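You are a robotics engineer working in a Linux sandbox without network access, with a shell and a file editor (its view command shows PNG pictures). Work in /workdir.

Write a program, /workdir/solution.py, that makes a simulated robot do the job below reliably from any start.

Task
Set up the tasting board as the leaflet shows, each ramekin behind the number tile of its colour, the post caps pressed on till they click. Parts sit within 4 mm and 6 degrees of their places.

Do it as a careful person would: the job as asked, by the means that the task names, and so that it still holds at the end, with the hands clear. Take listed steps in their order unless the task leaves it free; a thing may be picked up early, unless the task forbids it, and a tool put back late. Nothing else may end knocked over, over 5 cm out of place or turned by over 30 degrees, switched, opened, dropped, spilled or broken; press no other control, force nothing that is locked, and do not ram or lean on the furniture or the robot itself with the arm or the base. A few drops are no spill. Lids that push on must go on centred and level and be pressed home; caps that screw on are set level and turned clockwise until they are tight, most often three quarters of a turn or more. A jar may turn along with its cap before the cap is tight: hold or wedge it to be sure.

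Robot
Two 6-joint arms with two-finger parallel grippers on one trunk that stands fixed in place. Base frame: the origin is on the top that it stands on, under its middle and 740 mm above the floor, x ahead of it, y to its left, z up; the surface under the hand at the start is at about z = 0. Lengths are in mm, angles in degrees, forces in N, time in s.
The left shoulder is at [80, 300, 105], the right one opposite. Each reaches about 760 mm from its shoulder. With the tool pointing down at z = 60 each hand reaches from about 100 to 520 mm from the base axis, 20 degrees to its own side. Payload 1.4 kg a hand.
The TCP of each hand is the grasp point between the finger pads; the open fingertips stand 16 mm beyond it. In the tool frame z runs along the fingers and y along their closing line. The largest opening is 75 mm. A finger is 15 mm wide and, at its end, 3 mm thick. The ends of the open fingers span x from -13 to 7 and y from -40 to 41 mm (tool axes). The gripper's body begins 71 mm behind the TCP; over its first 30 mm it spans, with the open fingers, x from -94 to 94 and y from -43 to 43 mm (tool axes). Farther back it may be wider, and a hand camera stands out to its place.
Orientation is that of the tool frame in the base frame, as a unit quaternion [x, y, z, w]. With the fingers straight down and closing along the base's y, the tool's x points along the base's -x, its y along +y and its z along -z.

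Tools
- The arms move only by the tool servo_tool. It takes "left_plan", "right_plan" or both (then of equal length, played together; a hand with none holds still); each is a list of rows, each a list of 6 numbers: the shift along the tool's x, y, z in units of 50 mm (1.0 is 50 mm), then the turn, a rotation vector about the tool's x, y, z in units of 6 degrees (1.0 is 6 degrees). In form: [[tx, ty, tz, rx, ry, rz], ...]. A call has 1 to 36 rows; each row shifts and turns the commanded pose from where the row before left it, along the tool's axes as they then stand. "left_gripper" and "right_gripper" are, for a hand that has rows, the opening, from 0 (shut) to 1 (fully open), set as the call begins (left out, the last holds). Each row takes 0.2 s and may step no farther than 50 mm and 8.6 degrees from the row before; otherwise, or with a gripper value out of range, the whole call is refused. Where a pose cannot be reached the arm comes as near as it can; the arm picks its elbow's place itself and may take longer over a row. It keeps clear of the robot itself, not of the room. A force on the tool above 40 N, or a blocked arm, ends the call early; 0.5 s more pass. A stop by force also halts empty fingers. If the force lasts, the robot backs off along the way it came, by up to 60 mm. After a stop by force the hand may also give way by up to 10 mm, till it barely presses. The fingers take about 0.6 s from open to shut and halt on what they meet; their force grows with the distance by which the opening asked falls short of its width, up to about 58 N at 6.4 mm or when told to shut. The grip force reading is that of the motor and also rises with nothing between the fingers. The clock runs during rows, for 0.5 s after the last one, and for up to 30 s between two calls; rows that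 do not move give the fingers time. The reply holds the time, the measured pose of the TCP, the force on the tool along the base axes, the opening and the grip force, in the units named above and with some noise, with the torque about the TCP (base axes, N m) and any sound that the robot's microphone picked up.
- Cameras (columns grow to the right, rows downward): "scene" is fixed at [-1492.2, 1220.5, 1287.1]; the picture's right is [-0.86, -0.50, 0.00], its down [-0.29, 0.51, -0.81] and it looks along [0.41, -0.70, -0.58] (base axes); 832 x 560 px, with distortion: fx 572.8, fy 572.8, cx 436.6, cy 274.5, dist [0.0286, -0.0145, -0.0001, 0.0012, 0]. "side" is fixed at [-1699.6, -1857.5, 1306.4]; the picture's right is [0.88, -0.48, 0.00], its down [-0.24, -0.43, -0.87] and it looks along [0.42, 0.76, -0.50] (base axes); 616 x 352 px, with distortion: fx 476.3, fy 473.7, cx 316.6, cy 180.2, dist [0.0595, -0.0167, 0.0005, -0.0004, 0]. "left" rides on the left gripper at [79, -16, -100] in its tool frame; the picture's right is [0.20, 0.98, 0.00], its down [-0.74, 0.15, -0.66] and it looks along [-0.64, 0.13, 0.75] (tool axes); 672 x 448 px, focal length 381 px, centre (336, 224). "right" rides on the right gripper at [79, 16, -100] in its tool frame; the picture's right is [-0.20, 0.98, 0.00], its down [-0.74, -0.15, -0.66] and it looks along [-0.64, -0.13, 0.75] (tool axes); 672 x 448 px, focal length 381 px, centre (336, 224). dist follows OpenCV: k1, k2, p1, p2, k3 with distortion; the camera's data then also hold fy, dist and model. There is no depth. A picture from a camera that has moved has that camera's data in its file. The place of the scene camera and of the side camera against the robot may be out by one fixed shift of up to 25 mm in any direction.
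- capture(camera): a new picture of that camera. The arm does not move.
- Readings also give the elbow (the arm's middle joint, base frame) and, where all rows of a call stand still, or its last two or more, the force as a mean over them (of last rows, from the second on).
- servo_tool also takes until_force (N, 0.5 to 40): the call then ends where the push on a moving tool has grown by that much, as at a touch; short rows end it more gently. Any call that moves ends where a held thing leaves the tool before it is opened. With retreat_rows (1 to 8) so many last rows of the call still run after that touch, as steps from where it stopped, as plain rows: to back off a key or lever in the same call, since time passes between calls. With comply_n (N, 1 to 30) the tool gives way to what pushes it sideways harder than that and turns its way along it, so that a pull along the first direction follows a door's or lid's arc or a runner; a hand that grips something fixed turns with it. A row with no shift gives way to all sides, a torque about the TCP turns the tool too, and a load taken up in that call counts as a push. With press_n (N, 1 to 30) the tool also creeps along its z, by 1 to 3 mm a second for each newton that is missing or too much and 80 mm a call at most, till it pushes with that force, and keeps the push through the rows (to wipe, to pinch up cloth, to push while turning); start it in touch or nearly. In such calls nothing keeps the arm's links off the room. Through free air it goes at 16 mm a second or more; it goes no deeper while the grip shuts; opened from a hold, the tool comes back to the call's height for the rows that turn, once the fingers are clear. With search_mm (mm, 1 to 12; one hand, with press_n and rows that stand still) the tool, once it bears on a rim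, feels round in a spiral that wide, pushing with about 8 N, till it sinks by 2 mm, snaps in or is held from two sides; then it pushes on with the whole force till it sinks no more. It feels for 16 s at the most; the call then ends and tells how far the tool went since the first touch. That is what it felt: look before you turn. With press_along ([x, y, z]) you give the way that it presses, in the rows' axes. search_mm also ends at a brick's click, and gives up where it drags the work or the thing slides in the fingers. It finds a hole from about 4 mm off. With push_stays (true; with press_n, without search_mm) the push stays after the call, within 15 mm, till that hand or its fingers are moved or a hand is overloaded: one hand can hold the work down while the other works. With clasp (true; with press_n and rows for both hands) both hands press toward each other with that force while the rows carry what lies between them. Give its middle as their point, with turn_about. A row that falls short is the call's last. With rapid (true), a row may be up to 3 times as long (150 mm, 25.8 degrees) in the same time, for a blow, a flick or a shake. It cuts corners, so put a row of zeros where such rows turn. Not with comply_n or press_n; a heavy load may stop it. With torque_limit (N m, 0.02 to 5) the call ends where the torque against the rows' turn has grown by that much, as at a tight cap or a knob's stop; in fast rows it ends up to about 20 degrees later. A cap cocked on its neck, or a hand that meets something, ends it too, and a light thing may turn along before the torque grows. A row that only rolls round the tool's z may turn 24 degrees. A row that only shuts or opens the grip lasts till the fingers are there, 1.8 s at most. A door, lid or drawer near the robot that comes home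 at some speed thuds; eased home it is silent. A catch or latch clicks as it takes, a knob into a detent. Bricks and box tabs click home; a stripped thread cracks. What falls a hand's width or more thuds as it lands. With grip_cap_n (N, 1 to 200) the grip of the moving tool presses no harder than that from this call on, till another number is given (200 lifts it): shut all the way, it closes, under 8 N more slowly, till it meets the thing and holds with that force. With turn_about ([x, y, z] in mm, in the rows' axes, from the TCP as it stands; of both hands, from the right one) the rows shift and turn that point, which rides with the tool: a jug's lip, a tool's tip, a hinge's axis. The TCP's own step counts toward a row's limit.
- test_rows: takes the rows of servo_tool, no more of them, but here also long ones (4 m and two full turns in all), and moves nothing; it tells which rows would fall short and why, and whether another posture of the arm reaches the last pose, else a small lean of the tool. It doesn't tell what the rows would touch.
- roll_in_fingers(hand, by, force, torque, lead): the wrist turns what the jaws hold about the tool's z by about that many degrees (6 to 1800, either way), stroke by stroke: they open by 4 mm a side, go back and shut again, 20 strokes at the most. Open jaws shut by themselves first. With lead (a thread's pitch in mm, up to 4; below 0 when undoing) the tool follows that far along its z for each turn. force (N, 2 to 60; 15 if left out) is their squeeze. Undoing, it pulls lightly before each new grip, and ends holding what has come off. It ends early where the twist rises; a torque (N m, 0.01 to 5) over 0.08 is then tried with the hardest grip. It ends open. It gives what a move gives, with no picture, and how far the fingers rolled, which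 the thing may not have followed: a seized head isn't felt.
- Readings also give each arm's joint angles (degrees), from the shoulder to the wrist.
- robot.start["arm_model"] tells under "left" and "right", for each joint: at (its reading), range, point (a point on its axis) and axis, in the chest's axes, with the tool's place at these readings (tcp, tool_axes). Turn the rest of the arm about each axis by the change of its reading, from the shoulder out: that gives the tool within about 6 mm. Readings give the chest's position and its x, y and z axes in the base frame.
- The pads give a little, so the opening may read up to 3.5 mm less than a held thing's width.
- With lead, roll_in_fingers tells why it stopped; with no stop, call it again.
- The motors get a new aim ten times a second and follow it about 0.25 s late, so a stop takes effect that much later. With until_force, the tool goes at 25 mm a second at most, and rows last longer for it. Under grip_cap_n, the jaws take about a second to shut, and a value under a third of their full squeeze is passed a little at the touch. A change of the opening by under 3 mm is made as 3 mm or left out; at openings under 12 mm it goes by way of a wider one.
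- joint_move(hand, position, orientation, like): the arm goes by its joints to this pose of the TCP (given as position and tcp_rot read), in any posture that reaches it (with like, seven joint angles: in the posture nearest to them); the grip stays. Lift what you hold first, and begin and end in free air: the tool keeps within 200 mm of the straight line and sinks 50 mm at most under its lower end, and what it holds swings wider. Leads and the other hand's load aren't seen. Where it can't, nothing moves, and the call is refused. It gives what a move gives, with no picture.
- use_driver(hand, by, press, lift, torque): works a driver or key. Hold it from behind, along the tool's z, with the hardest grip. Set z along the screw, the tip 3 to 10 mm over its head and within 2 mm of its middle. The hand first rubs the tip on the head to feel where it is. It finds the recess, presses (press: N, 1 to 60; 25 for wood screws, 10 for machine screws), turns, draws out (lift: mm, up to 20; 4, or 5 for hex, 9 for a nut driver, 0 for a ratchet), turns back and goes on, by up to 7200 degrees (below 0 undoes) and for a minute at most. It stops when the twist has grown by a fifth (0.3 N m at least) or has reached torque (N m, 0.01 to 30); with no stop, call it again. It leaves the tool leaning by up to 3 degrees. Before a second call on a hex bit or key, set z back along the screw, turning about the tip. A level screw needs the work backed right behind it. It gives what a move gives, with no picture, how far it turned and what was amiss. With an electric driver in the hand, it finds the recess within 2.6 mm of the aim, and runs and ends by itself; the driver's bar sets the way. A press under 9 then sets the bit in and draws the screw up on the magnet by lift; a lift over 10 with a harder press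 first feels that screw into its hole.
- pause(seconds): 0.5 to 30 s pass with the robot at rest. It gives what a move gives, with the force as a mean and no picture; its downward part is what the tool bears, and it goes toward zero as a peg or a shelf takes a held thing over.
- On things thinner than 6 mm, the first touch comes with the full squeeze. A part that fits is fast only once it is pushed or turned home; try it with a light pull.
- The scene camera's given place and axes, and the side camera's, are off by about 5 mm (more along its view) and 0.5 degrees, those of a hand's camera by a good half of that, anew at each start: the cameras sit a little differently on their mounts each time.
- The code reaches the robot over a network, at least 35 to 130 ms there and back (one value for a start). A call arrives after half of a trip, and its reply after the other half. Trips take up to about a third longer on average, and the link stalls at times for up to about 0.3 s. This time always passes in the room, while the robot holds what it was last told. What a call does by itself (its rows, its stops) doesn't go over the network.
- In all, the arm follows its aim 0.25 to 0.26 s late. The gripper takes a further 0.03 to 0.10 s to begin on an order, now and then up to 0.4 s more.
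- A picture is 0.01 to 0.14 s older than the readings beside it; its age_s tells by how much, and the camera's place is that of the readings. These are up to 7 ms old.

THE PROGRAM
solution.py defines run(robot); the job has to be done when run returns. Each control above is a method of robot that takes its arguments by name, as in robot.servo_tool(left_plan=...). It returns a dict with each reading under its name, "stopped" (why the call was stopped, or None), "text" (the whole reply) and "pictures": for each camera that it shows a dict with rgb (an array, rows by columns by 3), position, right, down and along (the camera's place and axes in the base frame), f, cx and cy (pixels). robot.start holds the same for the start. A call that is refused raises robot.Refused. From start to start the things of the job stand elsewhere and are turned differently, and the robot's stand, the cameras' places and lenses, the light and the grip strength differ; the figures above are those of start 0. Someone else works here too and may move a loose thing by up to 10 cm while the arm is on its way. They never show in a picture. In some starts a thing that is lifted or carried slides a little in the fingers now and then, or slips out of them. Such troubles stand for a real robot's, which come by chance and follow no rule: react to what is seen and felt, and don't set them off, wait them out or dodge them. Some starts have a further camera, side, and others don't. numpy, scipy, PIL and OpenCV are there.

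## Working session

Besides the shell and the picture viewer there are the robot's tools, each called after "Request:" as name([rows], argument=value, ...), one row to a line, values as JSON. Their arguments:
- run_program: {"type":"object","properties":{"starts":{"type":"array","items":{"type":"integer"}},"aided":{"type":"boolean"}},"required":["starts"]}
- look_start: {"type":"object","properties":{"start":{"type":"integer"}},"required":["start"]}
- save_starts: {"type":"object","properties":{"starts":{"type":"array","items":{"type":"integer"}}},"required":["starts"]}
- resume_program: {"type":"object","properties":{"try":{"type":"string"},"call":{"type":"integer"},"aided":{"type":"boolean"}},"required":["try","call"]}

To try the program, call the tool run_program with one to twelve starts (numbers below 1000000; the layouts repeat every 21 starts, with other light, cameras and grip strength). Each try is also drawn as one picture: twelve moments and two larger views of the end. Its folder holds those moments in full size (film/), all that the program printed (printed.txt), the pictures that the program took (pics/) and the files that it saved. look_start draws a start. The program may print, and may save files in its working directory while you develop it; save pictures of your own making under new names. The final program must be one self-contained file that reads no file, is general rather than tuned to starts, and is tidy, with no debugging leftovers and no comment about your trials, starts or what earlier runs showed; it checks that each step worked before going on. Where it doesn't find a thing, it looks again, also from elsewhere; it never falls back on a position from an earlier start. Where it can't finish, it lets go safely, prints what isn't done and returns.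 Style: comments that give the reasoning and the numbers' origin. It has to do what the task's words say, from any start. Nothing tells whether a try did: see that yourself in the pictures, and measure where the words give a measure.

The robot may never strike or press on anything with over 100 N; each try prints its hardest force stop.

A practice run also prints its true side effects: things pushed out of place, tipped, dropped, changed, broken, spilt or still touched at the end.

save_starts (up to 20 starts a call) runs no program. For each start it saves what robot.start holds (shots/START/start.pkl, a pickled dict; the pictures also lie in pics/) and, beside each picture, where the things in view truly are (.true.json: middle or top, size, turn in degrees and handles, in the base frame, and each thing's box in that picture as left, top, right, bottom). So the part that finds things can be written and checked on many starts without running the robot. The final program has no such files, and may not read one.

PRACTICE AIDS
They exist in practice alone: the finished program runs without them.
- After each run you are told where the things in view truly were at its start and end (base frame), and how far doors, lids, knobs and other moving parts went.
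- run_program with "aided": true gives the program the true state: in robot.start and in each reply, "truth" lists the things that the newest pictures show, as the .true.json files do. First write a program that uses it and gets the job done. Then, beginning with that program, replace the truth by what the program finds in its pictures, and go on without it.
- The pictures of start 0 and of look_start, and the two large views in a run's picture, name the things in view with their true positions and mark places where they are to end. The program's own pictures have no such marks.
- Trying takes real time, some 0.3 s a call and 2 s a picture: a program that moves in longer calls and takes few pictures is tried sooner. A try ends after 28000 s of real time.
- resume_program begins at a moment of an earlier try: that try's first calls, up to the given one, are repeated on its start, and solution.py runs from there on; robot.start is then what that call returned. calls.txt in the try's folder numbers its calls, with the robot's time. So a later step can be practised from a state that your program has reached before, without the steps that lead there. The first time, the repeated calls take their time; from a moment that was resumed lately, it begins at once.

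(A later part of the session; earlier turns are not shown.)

Request:
run_program(starts=[2000,2001,2002,2003,2004,2005,2006,2007,2008,2009,2010,2011])

```text
start 2000: the program ran to its end; ended at 1268 s after 639 calls; force stops 0; side effects: none; picture: runs/035_start2000/film.png
truly, at the start (base frame, mm): tasting board middle [412.0, 14.0, 12.0], turned -93.0 degrees; tasting ramekin middle [465.0, 253.0, 17.0], turned -74.0 degrees; number tile middle [226.0, -34.0, 23.0], turned -107.0 degrees; tasting spoon middle [324.0, -327.0, 70.0], turned -102.0 degrees; tasting ramekin middle [349.0, 247.0, 17.0], turned -63.0 degrees; number tile middle [183.0, -172.0, 23.0], turned -107.0 degrees; tasting spoon middle [383.0, -340.0, 70.0], turned -102.0 degrees; tasting ramekin middle [478.0, 360.0, 17.0], turned -86.0 degrees; number tile middle [247.0, 35.0, 23.0], turned -107.0 degrees; tasting spoon middle [441.0, -356.0, 70.0], turned -103.0 degrees; tasting ramekin middle [384.0, 361.0, 17.0], turned -98.0 degrees; number tile middle [204.0, -103.0, 23.0], turned -107.0 degrees; tasting spoon middle [500.0, -365.0, 70.0], turned -102.0 degrees; rail post middle [314.0, -212.0, 49.0], turned -128.0 degrees; rail post middle [371.0, -256.0, 49.0], turned -128.0 degrees; spoon rail middle [298.0, 21.0, 6.0], turned -93.0 degrees
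truly, at the end (base frame, mm): tasting board middle [412.0, 14.0, 12.0], turned -93.0 degrees; tasting ramekin middle [412.0, 127.0, 33.0], turned -117.0 degrees; number tile middle [362.0, 130.0, 32.0], turned -93.0 degrees; tasting spoon middle [461.0, -27.0, 81.0], turned -92.0 degrees; tasting ramekin middle [408.0, 52.0, 33.0], turned -82.0 degrees; number tile middle [358.0, 54.0, 32.0], turned -93.0 degrees; tasting spoon middle [457.0, -104.0, 81.0], turned -93.0 degrees; tasting ramekin middle [404.0, -23.0, 33.0], turned -149.0 degrees; number tile middle [354.0, -21.0, 32.0], turned -93.0 degrees; tasting spoon middle [471.0, 125.0, 81.0], turned -93.0 degrees; tasting ramekin middle [400.0, -100.0, 33.0], turned -161.0 degrees; number tile middle [349.0, -97.0, 32.0], turned -93.0 degrees; tasting spoon middle [466.0, 49.0, 81.0], turned -93.0 degrees; rail post middle [455.0, -145.0, 53.0], turned 177.0 degrees; rail post middle [473.0, 166.0, 53.0], turned -93.0 degrees; spoon rail middle [464.0, 10.0, 80.0], turned -93.0 degrees
Mishap (1 x): the ramekin isn't where it was
The tasting board is set up.

start 2001: the program ran to its end; ended at 1404 s after 703 calls; force stops 0; side effects: none; picture: runs/035_start2001/film.png
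truly, at the start (base frame, mm): tasting board middle [440.0, -16.0, 12.0], turned -106.0 degrees; tasting ramekin middle [526.0, 213.0, 17.0], turned -107.0 degrees; number tile middle [283.0, 86.0, 23.0], turned -107.0 degrees; tasting spoon middle [231.0, -369.0, 70.0], turned -89.0 degrees; tasting ramekin middle [433.0, 215.0, 17.0], turned -103.0 degrees; number tile middle [242.0, -52.0, 23.0], turned -107.0 degrees; tasting spoon middle [291.0, -368.0, 70.0], turned -89.0 degrees; tasting ramekin middle [631.0, 251.0, 17.0], turned -132.0 degrees; number tile middle [303.0, 155.0, 23.0], turned -107.0 degrees; tasting spoon middle [350.0, -367.0, 70.0], turned -89.0 degrees; tasting ramekin middle [523.0, 302.0, 17.0], turned -80.0 degrees; number tile middle [262.0, 17.0, 23.0], turned -107.0 degrees; tasting spoon middle [410.0, -366.0, 70.0], turned -89.0 degrees; rail post middle [244.0, -216.0, 49.0], turned -92.0 degrees; rail post middle [316.0, -218.0, 49.0], turned -92.0 degrees; spoon rail middle [325.0, 12.0, 6.0], turned -100.0 degrees
truly, at the end (base frame, mm): tasting board middle [440.0, -16.0, 12.0], turned -106.0 degrees; tasting ramekin middle [464.0, 95.0, 33.0], turned -123.0 degrees; number tile middle [416.0, 108.0, 32.0], turned -106.0 degrees; tasting spoon middle [459.0, -141.0, 81.0], turned -106.0 degrees; tasting ramekin middle [444.0, 22.0, 33.0], turned -117.0 degrees; number tile middle [396.0, 35.0, 32.0], turned -106.0 degrees; tasting spoon middle [481.0, -67.0, 81.0], turned -104.0 degrees; tasting ramekin middle [423.0, -51.0, 33.0], turned 167.0 degrees; number tile middle [376.0, -39.0, 32.0], turned -106.0 degrees; tasting spoon middle [501.0, 6.0, 81.0], turned -106.0 degrees; tasting ramekin middle [405.0, -125.0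, 33.0], turned -126.0 degrees; number tile middle [355.0, -112.0, 32.0], turned -104.0 degrees; tasting spoon middle [522.0, 80.0, 81.0], turned -104.0 degrees; rail post middle [532.0, 120.0, 53.0], turned -16.0 degrees; rail post middle [448.0, -181.0, 53.0], turned -106.0 degrees; spoon rail middle [490.0, -30.0, 80.0], turned -106.0 degrees
The tasting board is set up.

start 2002: the program ran to its end; ended at 1356 s after 690 calls; force stops 0; side effects: none; picture: runs/035_start2002/film.png
truly, at the start (base frame, mm): tasting board middle [334.0, -21.0, 12.0], turned -92.0 degrees; tasting ramekin middle [390.0, 204.0, 17.0], turned -92.0 degrees; number tile middle [210.0, 0.0, 23.0], turned -98.0 degrees; tasting spoon middle [339.0, -400.0, 70.0], turned -86.0 degrees; tasting ramekin middle [301.0, 211.0, 17.0], turned -94.0 degrees; number tile middle [190.0, -143.0, 23.0], turned -98.0 degrees; tasting spoon middle [399.0, -395.0, 70.0], turned -86.0 degrees; tasting ramekin middle [434.0, 309.0, 17.0], turned -66.0 degrees; number tile middle [220.0, 71.0, 23.0], turned -98.0 degrees; tasting spoon middle [459.0, -391.0, 70.0], turned -86.0 degrees; tasting ramekin middle [285.0, 300.0, 17.0], turned -85.0 degrees; number tile middle [200.0, -71.0, 23.0], turned -98.0 degrees; tasting spoon middle [519.0, -386.0, 70.0], turned -86.0 degrees; rail post middle [335.0, -293.0, 49.0], turned -96.0 degrees; rail post middle [406.0, -301.0, 49.0], turned -96.0 degrees; spoon rail middle [108.0, -41.0, 6.0], turned 95.0 degrees
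truly, at the end (base frame, mm): tasting board middle [334.0, -21.0, 12.0], turned -92.0 degrees; tasting ramekin middle [332.0, 94.0, 33.0], turned -109.0 degrees; number tile middle [282.0, 96.0, 32.0], turned -92.0 degrees; tasting spoon middle [384.0, -61.0, 81.0], turned -94.0 degrees; tasting ramekin middle [330.0, 17.0, 33.0], turned -127.0 degrees; number tile middle [279.0, 19.0, 32.0], turned -92.0 degrees; tasting spoon middle [380.0, -137.0, 81.0], turned -93.0 degrees; tasting ramekin middle [326.0, -58.0, 33.0], turned -114.0 degrees; number tile middle [276.0, -56.0, 32.0], turned -93.0 degrees; tasting spoon middle [387.0, 14.0, 81.0], turned -93.0 degrees; tasting ramekin middle [323.0, -135.0, 33.0], turned -164.0 degrees; number tile middle [273.0, -133.0, 32.0], turned -92.0 degrees; tasting spoon middle [391.0, 91.0, 81.0], turned -93.0 degrees; rail post middle [392.0, 133.0, 53.0], turned -2.0 degrees; rail post middle [379.0, -179.0, 53.0], turned -92.0 degrees; spoon rail middle [386.0, -23.0, 80.0], turned 88.0 degrees
The tasting board is set up.

start 2003: the program ran to its end; ended at 1269 s after 651 calls; force stops 0; side effects: none; picture: runs/035_start2003/film.png
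truly, at the start (base frame, mm): tasting board middle [362.0, 23.0, 12.0], turned -90.0 degrees; tasting ramekin middle [414.0, 266.0, 17.0], turned -92.0 degrees; number tile middle [201.0, 26.0, 23.0], turned -94.0 degrees; tasting spoon middle [258.0, -372.0, 70.0], turned -63.0 degrees; tasting ramekin middle [334.0, 273.0, 17.0], turned -115.0 degrees; number tile middle [191.0, -118.0, 23.0], turned -94.0 degrees; tasting spoon middle [310.0, -341.0, 70.0], turned -62.0 degrees; tasting ramekin middle [513.0, 350.0, 17.0], turned -124.0 degrees; number tile middle [205.0, 98.0, 23.0], turned -94.0 degrees; tasting spoon middle [362.0, -317.0, 70.0], turned -62.0 degrees; tasting ramekin middle [411.0, 363.0, 17.0], turned -62.0 degrees; number tile middle [196.0, -46.0, 23.0], turned -94.0 degrees; tasting spoon middle [416.0, -286.0, 70.0], turned -3.0 degrees; rail post middle [283.0, -205.0, 49.0], turned -94.0 degrees; rail post middle [355.0, -209.0, 49.0], turned -94.0 degrees; spoon rail middle [249.0, 64.0, 6.0], turned -93.0 degrees
truly, at the end (base frame, mm): tasting board middle [362.0, 23.0, 12.0], turned -90.0 degrees; tasting ramekin middle [356.0, 137.0, 33.0], turned -123.0 degrees; number tile middle [306.0, 138.0, 32.0], turned -90.0 degrees; tasting spoon middle [415.0, -14.0, 81.0], turned -90.0 degrees; tasting ramekin middle [356.0, 62.0, 33.0], turned -160.0 degrees; number tile middle [306.0, 61.0, 32.0], turned -90.0 degrees; tasting spoon middle [413.0, 137.0, 81.0], turned -90.0 degrees; tasting ramekin middle [356.0, -14.0, 33.0], turned -168.0 degrees; number tile middle [306.0, -14.0, 32.0], turned -90.0 degrees; tasting spoon middle [413.0, -91.0, 81.0], turned -91.0 degrees; tasting ramekin middle [356.0, -90.0, 33.0], turned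 -138.0 degrees; number tile middle [306.0, -91.0, 32.0], turned -90.0 degrees; tasting spoon middle [415.0, 61.0, 81.0], turned -90.0 degrees; rail post middle [414.0, 179.0, 53.0], turned 0.0 degrees; rail post middle [414.0, -133.0, 53.0], turned -90.0 degrees; spoon rail middle [414.0, 23.0, 80.0], turned -90.0 degrees
Mishap (1 x): the ramekin doesn't go all the way down
The tasting board is set up.

start 2004: the program ran to its end; ended at 1440 s after 692 calls; force stops 0; side effects: none; picture: runs/035_start2004/film.png
truly, at the start (base frame, mm): tasting board middle [444.0, 54.0, 12.0], turned -77.0 degrees; tasting ramekin middle [436.0, 287.0, 17.0], turned -79.0 degrees; number tile middle [256.0, -20.0, 23.0], turned -85.0 degrees; tasting spoon middle [357.0, -392.0, 70.0], turned -49.0 degrees; tasting ramekin middle [352.0, 274.0, 17.0], turned -73.0 degrees; number tile middle [270.0, -163.0, 23.0], turned -85.0 degrees; tasting spoon middle [403.0, -349.0, 70.0], turned -50.0 degrees; tasting ramekin middle [479.0, 381.0, 17.0], turned -86.0 degrees; number tile middle [249.0, 52.0, 23.0], turned -85.0 degrees; tasting spoon middle [449.0, -310.0, 70.0], turned -50.0 degrees; tasting ramekin middle [311.0, 379.0, 17.0], turned -82.0 degrees; number tile middle [263.0, -91.0, 23.0], turned -85.0 degrees; tasting spoon middle [494.0, -271.0, 70.0], turned -50.0 degrees; rail post middle [423.0, -195.0, 49.0], turned -97.0 degrees; rail post middle [495.0, -203.0, 49.0], turned -97.0 degrees; spoon rail middle [309.0, 14.0, 6.0], turned -77.0 degrees
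truly, at the end (base frame, mm): tasting board middle [444.0, 54.0, 12.0], turned -77.0 degrees; tasting ramekin middle [412.0, 164.0, 33.0], turned -95.0 degrees; number tile middle [365.0, 153.0, 32.0], turned -78.0 degrees; tasting spoon middle [519.0, -47.0, 81.0], turned -78.0 degrees; tasting ramekin middle [430.0, 90.0, 33.0], turned -106.0 degrees; tasting spoon middle [503.0, 28.0, 81.0], turned -77.0 degrees; tasting ramekin middle [446.0, 16.0, 33.0], turned -134.0 degrees; number tile middle [397.0, 4.0, 32.0], turned -79.0 degrees; tasting ramekin middle [463.0, -59.0, 33.0], turned -147.0 degrees; number tile middle [414.0, -70.0, 32.0], turned -77.0 degrees; tasting spoon middle [469.0, 176.0, 81.0], turned -80.0 degrees; rail post middle [460.0, 217.0, 53.0], turned 13.0 degrees; rail post middle [528.0, -87.0, 53.0], turned -79.0 degrees; spoon rail middle [494.0, 66.0, 80.0], turned -78.0 degrees; post cap middle [528.0, -87.0, 95.0], turned -100.0 degrees; post cap middle [460.0, 217.0, 95.0], turned 62.0 degrees
The tasting board is set up.

start 2005: the program ran to its end; ended at 1309 s after 641 calls; force stops 0; side effects: none; picture: runs/035_start2005/film.png
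truly, at the start (base frame, mm): tasting board middle [445.0, -30.0, 12.0], turned -91.0 degrees; tasting ramekin middle [502.0, 216.0, 17.0], turned -91.0 degrees; number tile middle [244.0, 73.0, 23.0], turned -88.0 degrees; tasting spoon middle [417.0, -370.0, 70.0], turned -105.0 degrees; tasting ramekin middle [414.0, 206.0, 17.0], turned 144.0 degrees; number tile middle [248.0, -71.0, 23.0], turned -88.0 degrees; tasting spoon middle [475.0, -386.0, 70.0], turned -105.0 degrees; tasting ramekin middle [525.0, 305.0, 17.0], turned -92.0 degrees; number tile middle [242.0, 145.0, 23.0], turned -88.0 degrees; tasting spoon middle [533.0, -401.0, 70.0], turned -105.0 degrees; tasting ramekin middle [377.0, 326.0, 17.0], turned -81.0 degrees; number tile middle [246.0, 1.0, 23.0], turned -88.0 degrees; tasting spoon middle [590.0, -417.0, 70.0], turned -105.0 degrees; rail post middle [332.0, -269.0, 49.0], turned -99.0 degrees; rail post middle [403.0, -280.0, 49.0], turned -99.0 degrees; spoon rail middle [318.0, -30.0, 6.0], turned -99.0 degrees
truly, at the end (base frame, mm): tasting board middle [445.0, -30.0, 12.0], turned -91.0 degrees; tasting ramekin middle [439.0, 85.0, 33.0], turned -107.0 degrees; number tile middle [390.0, 85.0, 32.0], turned -91.0 degrees; tasting spoon middle [497.0, -68.0, 81.0], turned -90.0 degrees; tasting ramekin middle [439.0, 9.0, 33.0], turned 129.0 degrees; number tile middle [389.0, 8.0, 32.0], turned -91.0 degrees; tasting spoon middle [497.0, -144.0, 81.0], turned -90.0 degrees; tasting ramekin middle [438.0, -67.0, 33.0], turned -121.0 degrees; number tile middle [389.0, -68.0, 32.0], turned -91.0 degrees; tasting spoon middle [497.0, 8.0, 81.0], turned -89.0 degrees; tasting ramekin middle [438.0, -145.0, 33.0], turned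 -124.0 degrees; number tile middle [388.0, -144.0, 32.0], turned -91.0 degrees; tasting spoon middle [497.0, 84.0, 81.0], turned -91.0 degrees; rail post middle [499.0, 126.0, 53.0], turned -1.0 degrees; rail post middle [495.0, -186.0, 53.0], turned -91.0 degrees; spoon rail middle [497.0, -30.0, 80.0], turned -91.0 degrees
Mishap (1 x): the ramekin isn't where it was
The tasting board is set up.

start 2006: the program ran to its end; ended at 1302 s after 646 calls; force stops 0; side effects: none; picture: runs/035_start2006/film.png
truly, at the start (base frame, mm): tasting board middle [425.0, 42.0, 12.0], turned -78.0 degrees; tasting ramekin middle [413.0, 279.0, 17.0], turned -93.0 degrees; number tile middle [227.0, 48.0, 23.0], turned -99.0 degrees; tasting spoon middle [344.0, -341.0, 70.0], turned -91.0 degrees; tasting ramekin middle [295.0, 244.0, 17.0], turned -67.0 degrees; number tile middle [204.0, -95.0, 23.0], turned -99.0 degrees; tasting spoon middle [404.0, -342.0, 70.0], turned -91.0 degrees; tasting ramekin middle [489.0, 387.0, 17.0], turned -98.0 degrees; number tile middle [239.0, 119.0, 23.0], turned -99.0 degrees; tasting spoon middle [464.0, -342.0, 70.0], turned -91.0 degrees; tasting ramekin middle [351.0, 351.0, 17.0], turned -63.0 degrees; number tile middle [216.0, -23.0, 23.0], turned -99.0 degrees; tasting spoon middle [524.0, -343.0, 70.0], turned -91.0 degrees; rail post middle [424.0, -249.0, 49.0], turned -63.0 degrees; rail post middle [488.0, -216.0, 49.0], turned -63.0 degrees; spoon rail middle [325.0, -1.0, 6.0], turned -79.0 degrees
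truly, at the end (base frame, mm): tasting board middle [425.0, 42.0, 12.0], turned -78.0 degrees; tasting ramekin middle [394.0, 153.0, 33.0], turned -128.0 degrees; number tile middle [346.0, 142.0, 32.0], turned -78.0 degrees; tasting spoon middle [483.0, 17.0, 81.0], turned -75.0 degrees; tasting ramekin middle [411.0, 78.0, 33.0], turned -86.0 degrees; tasting spoon middle [500.0, -57.0, 81.0], turned -78.0 degrees; tasting ramekin middle [428.0, 4.0, 33.0], turned -145.0 degrees; tasting spoon middle [451.0, 165.0, 81.0], turned -77.0 degrees; tasting ramekin middle [443.0, -70.0, 33.0], turned -119.0 degrees; number tile middle [394.0, -82.0, 32.0], turned -77.0 degrees; tasting spoon middle [467.0, 91.0, 81.0], turned -78.0 degrees; rail post middle [442.0, 206.0, 53.0], turned 12.0 degrees; rail post middle [509.0, -99.0, 53.0], turned -78.0 degrees; spoon rail middle [475.0, 53.0, 80.0], turned -78.0 degrees; post cap middle [509.0, -99.0, 95.0], turned -128.0 degrees; post cap middle [442.0, 206.0, 95.0], turned 117.0 degrees
Mishap (1 x): the ramekin isn't where it was
The tasting board is set up.

start 2007: the program ran to its end; ended at 1263 s after 648 calls; force stops 0; side effects: none; picture: runs/035_start2007/film.png
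truly, at the start (base frame, mm): tasting board middle [405.0, -18.0, 12.0], turned -96.0 degrees; tasting ramekin middle [453.0, 228.0, 17.0], turned -93.0 degrees; number tile middle [210.0, -34.0, 23.0], turned -89.0 degrees; tasting spoon middle [324.0, -377.0, 70.0], turned -100.0 degrees; tasting ramekin middle [376.0, 214.0, 17.0], turned -78.0 degrees; number tile middle [212.0, -178.0, 23.0], turned -89.0 degrees; tasting spoon middle [384.0, -387.0, 70.0], turned -100.0 degrees; tasting ramekin middle [491.0, 316.0, 17.0], turned -129.0 degrees; number tile middle [209.0, 38.0, 23.0], turned -89.0 degrees; tasting spoon middle [443.0, -398.0, 70.0], turned -100.0 degrees; tasting ramekin middle [397.0, 338.0, 17.0], turned -77.0 degrees; number tile middle [211.0, -106.0, 23.0], turned -89.0 degrees; tasting spoon middle [502.0, -409.0, 70.0], turned -100.0 degrees; rail post middle [323.0, -263.0, 49.0], turned -118.0 degrees; rail post middle [386.0, -297.0, 49.0], turned -118.0 degrees; spoon rail middle [276.0, -5.0, 6.0], turned -90.0 degrees
truly, at the end (base frame, mm): tasting board middle [405.0, -18.0, 12.0], turned -96.0 degrees; tasting ramekin middle [410.0, 96.0, 33.0], turned -99.0 degrees; number tile middle [361.0, 101.0, 32.0], turned -96.0 degrees; tasting spoon middle [453.0, -62.0, 81.0], turned -96.0 degrees; tasting ramekin middle [402.0, 21.0, 33.0], turned -99.0 degrees; number tile middle [352.0, 25.0, 32.0], turned -95.0 degrees; tasting spoon middle [445.0, -137.0, 81.0], turned -96.0 degrees; tasting ramekin middle [394.0, -55.0, 33.0], turned -176.0 degrees; number tile middle [345.0, -51.0, 32.0], turned -95.0 degrees; tasting spoon middle [461.0, 15.0, 81.0], turned -96.0 degrees; tasting ramekin middle [387.0, -131.0,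 33.0], turned -126.0 degrees; number tile middle [337.0, -127.0, 32.0], turned -96.0 degrees; tasting spoon middle [469.0, 89.0, 81.0], turned -96.0 degrees; rail post middle [472.0, 131.0, 53.0], turned -96.0 degrees; rail post middle [441.0, -179.0, 53.0], turned -96.0 degrees; spoon rail middle [456.0, -24.0, 80.0], turned -96.0 degrees
The tasting board is set up.

start 2008: the program ran to its end; ended at 1519 s after 783 calls; force stops 0; side effects: none; picture: runs/035_start2008/film.png
truly, at the start (base frame, mm): tasting board middle [435.0, 34.0, 12.0], turned -76.0 degrees; tasting ramekin middle [389.0, 274.0, 17.0], turned -75.0 degrees; number tile middle [217.0, 44.0, 23.0], turned -92.0 degrees; tasting spoon middle [362.0, -318.0, 70.0], turned -78.0 degrees; tasting ramekin middle [308.0, 253.0, 17.0], turned -71.0 degrees; number tile middle [212.0, -100.0, 23.0], turned -92.0 degrees; tasting spoon middle [423.0, -308.0, 70.0], turned -3.0 degrees; tasting ramekin middle [436.0, 395.0, 17.0], turned -45.0 degrees; number tile middle [220.0, 116.0, 23.0], turned -92.0 degrees; tasting spoon middle [480.0, -294.0, 70.0], turned -78.0 degrees; tasting ramekin middle [276.0, 347.0, 17.0], turned -79.0 degrees; number tile middle [214.0, -28.0, 23.0], turned -92.0 degrees; tasting spoon middle [538.0, -282.0, 70.0], turned -78.0 degrees; rail post middle [390.0, -239.0, 49.0], turned -58.0 degrees; rail post middle [451.0, -201.0, 49.0], turned -58.0 degrees; spoon rail middle [319.0, -12.0, 6.0], turned -75.0 degrees
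truly, at the end (base frame, mm): tasting board middle [435.0, 34.0, 12.0], turned -76.0 degrees; tasting ramekin middle [401.0, 143.0, 33.0], turned -104.0 degrees; number tile middle [353.0, 132.0, 32.0], turned -77.0 degrees; tasting spoon middle [494.0, 10.0, 81.0], turned -77.0 degrees; tasting ramekin middle [420.0, 71.0, 33.0], turned -87.0 degrees; number tile middle [371.0, 58.0, 32.0], turned -76.0 degrees; tasting spoon middle [512.0, -63.0, 81.0], turned -77.0 degrees; tasting ramekin middle [438.0, -3.0, 33.0], turned -96.0 degrees; number tile middle [389.0, -16.0, 32.0], turned -76.0 degrees; tasting spoon middle [477.0, 84.0, 81.0], turned -76.0 degrees; tasting ramekin middle [457.0, -77.0, 33.0], turned -125.0 degrees; number tile middle [408.0, -90.0, 32.0], turned -76.0 degrees; tasting spoon middle [459.0, 157.0, 81.0], turned -78.0 degrees; rail post middle [449.0, 198.0, 53.0], turned 13.0 degrees; rail post middle [522.0, -105.0, 53.0], turned -77.0 degrees; spoon rail middle [485.0, 47.0, 80.0], turned -76.0 degrees
Mishap (5 x): the left hand doesn't get to the ramekin
Mishap (2 x): the right hand doesn't get to the cap
The tasting board is set up.

start 2009: the program ran to its end; ended at 1518 s after 737 calls; force stops 0; side effects: none; picture: runs/035_start2009/film.png
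truly, at the start (base frame, mm): tasting board middle [440.0, 37.0, 12.0], turned -75.0 degrees; tasting ramekin middle [439.0, 313.0, 17.0], turned -80.0 degrees; number tile middle [231.0, 121.0, 23.0], turned -81.0 degrees; tasting spoon middle [450.0, -364.0, 70.0], turned -59.0 degrees; tasting ramekin middle [328.0, 251.0, 17.0], turned -83.0 degrees; number tile middle [253.0, -21.0, 23.0], turned -81.0 degrees; tasting spoon middle [502.0, -333.0, 70.0], turned -59.0 degrees; tasting ramekin middle [524.0, 406.0, 17.0], turned -57.0 degrees; number tile middle [221.0, 192.0, 23.0], turned -81.0 degrees; tasting spoon middle [553.0, -302.0, 70.0], turned -59.0 degrees; tasting ramekin middle [340.0, 351.0, 17.0], turned -98.0 degrees; number tile middle [242.0, 50.0, 23.0], turned -81.0 degrees; tasting spoon middle [604.0, -271.0, 70.0], turned -59.0 degrees; rail post middle [368.0, -229.0, 49.0], turned -69.0 degrees; rail post middle [435.0, -203.0, 49.0], turned -69.0 degrees; spoon rail middle [316.0, 10.0, 6.0], turned -80.0 degrees
truly, at the end (base frame, mm): tasting board middle [440.0, 37.0, 12.0], turned -75.0 degrees; tasting ramekin middle [404.0, 146.0, 33.0], turned -110.0 degrees; number tile middle [356.0, 133.0, 32.0], turned -75.0 degrees; tasting spoon middle [519.0, -59.0, 81.0], turned -76.0 degrees; tasting ramekin middle [423.0, 73.0, 33.0], turned -98.0 degrees; number tile middle [375.0, 60.0, 32.0], turned -75.0 degrees; tasting spoon middle [500.0, 13.0, 81.0], turned -75.0 degrees; tasting ramekin middle [445.0, -1.0, 33.0], turned -119.0 degrees; number tile middle [396.0, -15.0, 32.0], turned -75.0 degrees; tasting spoon middle [460.0, 160.0, 81.0], turned -74.0 degrees; tasting ramekin middle [463.0, -74.0, 33.0], turned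 -161.0 degrees; number tile middle [415.0, -88.0, 32.0], turned -75.0 degrees; tasting spoon middle [481.0, 86.0, 81.0], turned -75.0 degrees; rail post middle [450.0, 201.0, 53.0], turned 15.0 degrees; rail post middle [530.0, -101.0, 53.0], turned -75.0 degrees; spoon rail middle [490.0, 50.0, 80.0], turned -75.0 degrees
The tasting board is set up.

start 2010: the program ran to its end; ended at 1240 s after 630 calls; force stops 0; side effects: none; picture: runs/035_start2010/film.png
truly, at the start (base frame, mm): tasting board middle [446.0, 11.0, 12.0], turned -90.0 degrees; tasting ramekin middle [457.0, 259.0, 17.0], turned -91.0 degrees; number tile middle [269.0, -77.0, 23.0], turned -99.0 degrees; tasting spoon middle [284.0, -387.0, 70.0], turned -67.0 degrees; tasting ramekin middle [365.0, 254.0, 17.0], turned -89.0 degrees; number tile middle [247.0, -219.0, 23.0], turned -99.0 degrees; tasting spoon middle [339.0, -363.0, 70.0], turned -67.0 degrees; tasting ramekin middle [535.0, 287.0, 17.0], turned -71.0 degrees; number tile middle [280.0, -6.0, 23.0], turned -99.0 degrees; tasting spoon middle [394.0, -339.0, 70.0], turned -67.0 degrees; tasting ramekin middle [393.0, 336.0, 17.0], turned -107.0 degrees; number tile middle [258.0, -148.0, 23.0], turned -99.0 degrees; tasting spoon middle [449.0, -315.0, 70.0], turned -67.0 degrees; rail post middle [346.0, -212.0, 49.0], turned -101.0 degrees; rail post middle [417.0, -225.0, 49.0], turned -101.0 degrees; spoon rail middle [341.0, 19.0, 6.0], turned -89.0 degrees
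truly, at the end (base frame, mm): tasting board middle [446.0, 11.0, 12.0], turned -90.0 degrees; tasting ramekin middle [439.0, 125.0, 33.0], turned -121.0 degrees; number tile middle [388.0, 124.0, 32.0], turned -89.0 degrees; tasting spoon middle [498.0, -102.0, 81.0], turned -90.0 degrees; tasting ramekin middle [439.0, 50.0, 33.0], turned -103.0 degrees; number tile middle [389.0, 48.0, 32.0], turned -89.0 degrees; tasting spoon middle [498.0, -27.0, 81.0], turned -88.0 degrees; tasting ramekin middle [439.0, -26.0, 33.0], turned -116.0 degrees; number tile middle [390.0, -27.0, 32.0], turned -90.0 degrees; tasting spoon middle [496.0, 125.0, 81.0], turned -89.0 degrees; tasting ramekin middle [440.0, -102.0, 33.0], turned -151.0 degrees; number tile middle [390.0, -103.0, 32.0], turned -89.0 degrees; tasting spoon middle [497.0, 49.0, 81.0], turned -89.0 degrees; rail post middle [496.0, 168.0, 53.0], turned 0.0 degrees; rail post middle [499.0, -145.0, 53.0], turned -90.0 degrees; spoon rail middle [497.0, 11.0, 80.0], turned -90.0 degrees
The tasting board is set up.

start 2011: the program ran to its end; ended at 1348 s after 674 calls; force stops 0; side effects: none; picture: runs/035_start2011/film.png
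truly, at the start (base frame, mm): tasting board middle [442.0, 33.0, 12.0], turned -78.0 degrees; tasting ramekin middle [437.0, 319.0, 17.0], turned -79.0 degrees; number tile middle [323.0, 31.0, 23.0], turned -85.0 degrees; tasting spoon middle [355.0, -324.0, 70.0], turned -65.0 degrees; tasting ramekin middle [257.0, 168.0, 17.0], turned -78.0 degrees; number tile middle [336.0, -112.0, 23.0], turned -85.0 degrees; tasting spoon middle [410.0, -299.0, 70.0], turned 0.0 degrees; tasting ramekin middle [560.0, 437.0, 17.0], turned -103.0 degrees; number tile middle [316.0, 103.0, 23.0], turned -85.0 degrees; tasting spoon middle [463.0, -273.0, 70.0], turned -65.0 degrees; tasting ramekin middle [365.0, 268.0, 17.0], turned -104.0 degrees; number tile middle [330.0, -40.0, 23.0], turned -85.0 degrees; tasting spoon middle [518.0, -248.0, 70.0], turned -65.0 degrees; rail post middle [435.0, -187.0, 49.0], turned -81.0 degrees; rail post middle [506.0, -176.0, 49.0], turned -81.0 degrees; spoon rail middle [173.0, -40.0, 6.0], turned -66.0 degrees
truly, at the end (base frame, mm): tasting board middle [442.0, 33.0, 12.0], turned -78.0 degrees; tasting ramekin middle [412.0, 143.0, 33.0], turned -106.0 degrees; number tile middle [363.0, 133.0, 32.0], turned -78.0 degrees; tasting spoon middle [517.0, -68.0, 81.0], turned -78.0 degrees; tasting ramekin middle [428.0, 69.0, 33.0], turned -83.0 degrees; number tile middle [379.0, 58.0, 32.0], turned -78.0 degrees; tasting spoon middle [469.0, 155.0, 81.0], turned -75.0 degrees; tasting ramekin middle [444.0, -4.0, 33.0], turned -153.0 degrees; number tile middle [395.0, -15.0, 32.0], turned -78.0 degrees; tasting spoon middle [500.0, 7.0, 81.0], turned -78.0 degrees; tasting ramekin middle [460.0, -80.0, 33.0], turned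 -153.0 degrees; number tile middle [410.0, -89.0, 32.0], turned -78.0 degrees; tasting spoon middle [484.0, 82.0, 81.0], turned -79.0 degrees; rail post middle [460.0, 197.0, 53.0], turned 12.0 degrees; rail post middle [525.0, -109.0, 53.0], turned -79.0 degrees; spoon rail middle [492.0, 44.0, 80.0], turned -78.0 degrees
The tasting board is set up.
```

```bash
cd /workdir && cp solution.py data/solution_035.py && cat dev/ends.py && ls runs/035_start2000 runs/035_start2000/film && python3 dev/ends.py /tmp/e2000.png 035_start2000 035_start2001 035_start2002 035_start2003 && python3 dev/ends.py /tmp/e2004.png 035_start2004 035_start2005 035_start2006 035_start2007 && python3 dev/ends.py /tmp/e2008.png 035_start2008 035_start2009 035_start2010 035_start2011
```

```text
"""montage of the last hand pictures of some runs: ends.py out.png run1 run2 ..."""
import sys,glob,os,cv2,numpy as np
rows=[]
for r in sys.argv[2:]:
    fs=sorted(glob.glob(f'/workdir/runs/{r}/pics/*.png'),key=lambda f:int(os.path.basename(f).split('_')[0]))[-9:]
    ims=[cv2.imread(f) for f in fs]
    def score(im):
        h=cv2.cvtColor(cv2.GaussianBlur(im,(0,0),2),cv2.COLOR_BGR2HSV).astype(int);H,S,V=h[...,0],h[...,1],h[...,2]
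        c=[((H<5)|(H>172))&(S>150)&(V>50),(H>18)&(H<32)&(S>170)&(V>70),(H>40)&(H<85)&(S>60)&(V>25),(H>100)&(H<135)&(S>80)&(V>25)]
        return sum(np.log(m.sum()+20) for m in c)
    best=sorted(np.argsort([-score(i) for i in ims])[:3])
    row=np.hstack([cv2.resize(ims[k][::-1,::-1],(600,400),interpolation=cv2.INTER_AREA) for k in best])
    cv2.putText(row,r,(5,22),0,0.7,(0,255,255),2)
    rows.append(row)
cv2.imwrite(sys.argv[1],np.vstack(rows))
runs/035_start2000:
calls.txt
film
film.png
pics
printed.txt
solution.py

runs/035_start2000/film:
00_0s.png
01_37s.png
02_87s.png
03_132s.png
04_195s.png
05_279s.png
06_435s.png
07_606s.png
08_789s.png
09_926s.png
10_1086s.png
11_1268s.png
```

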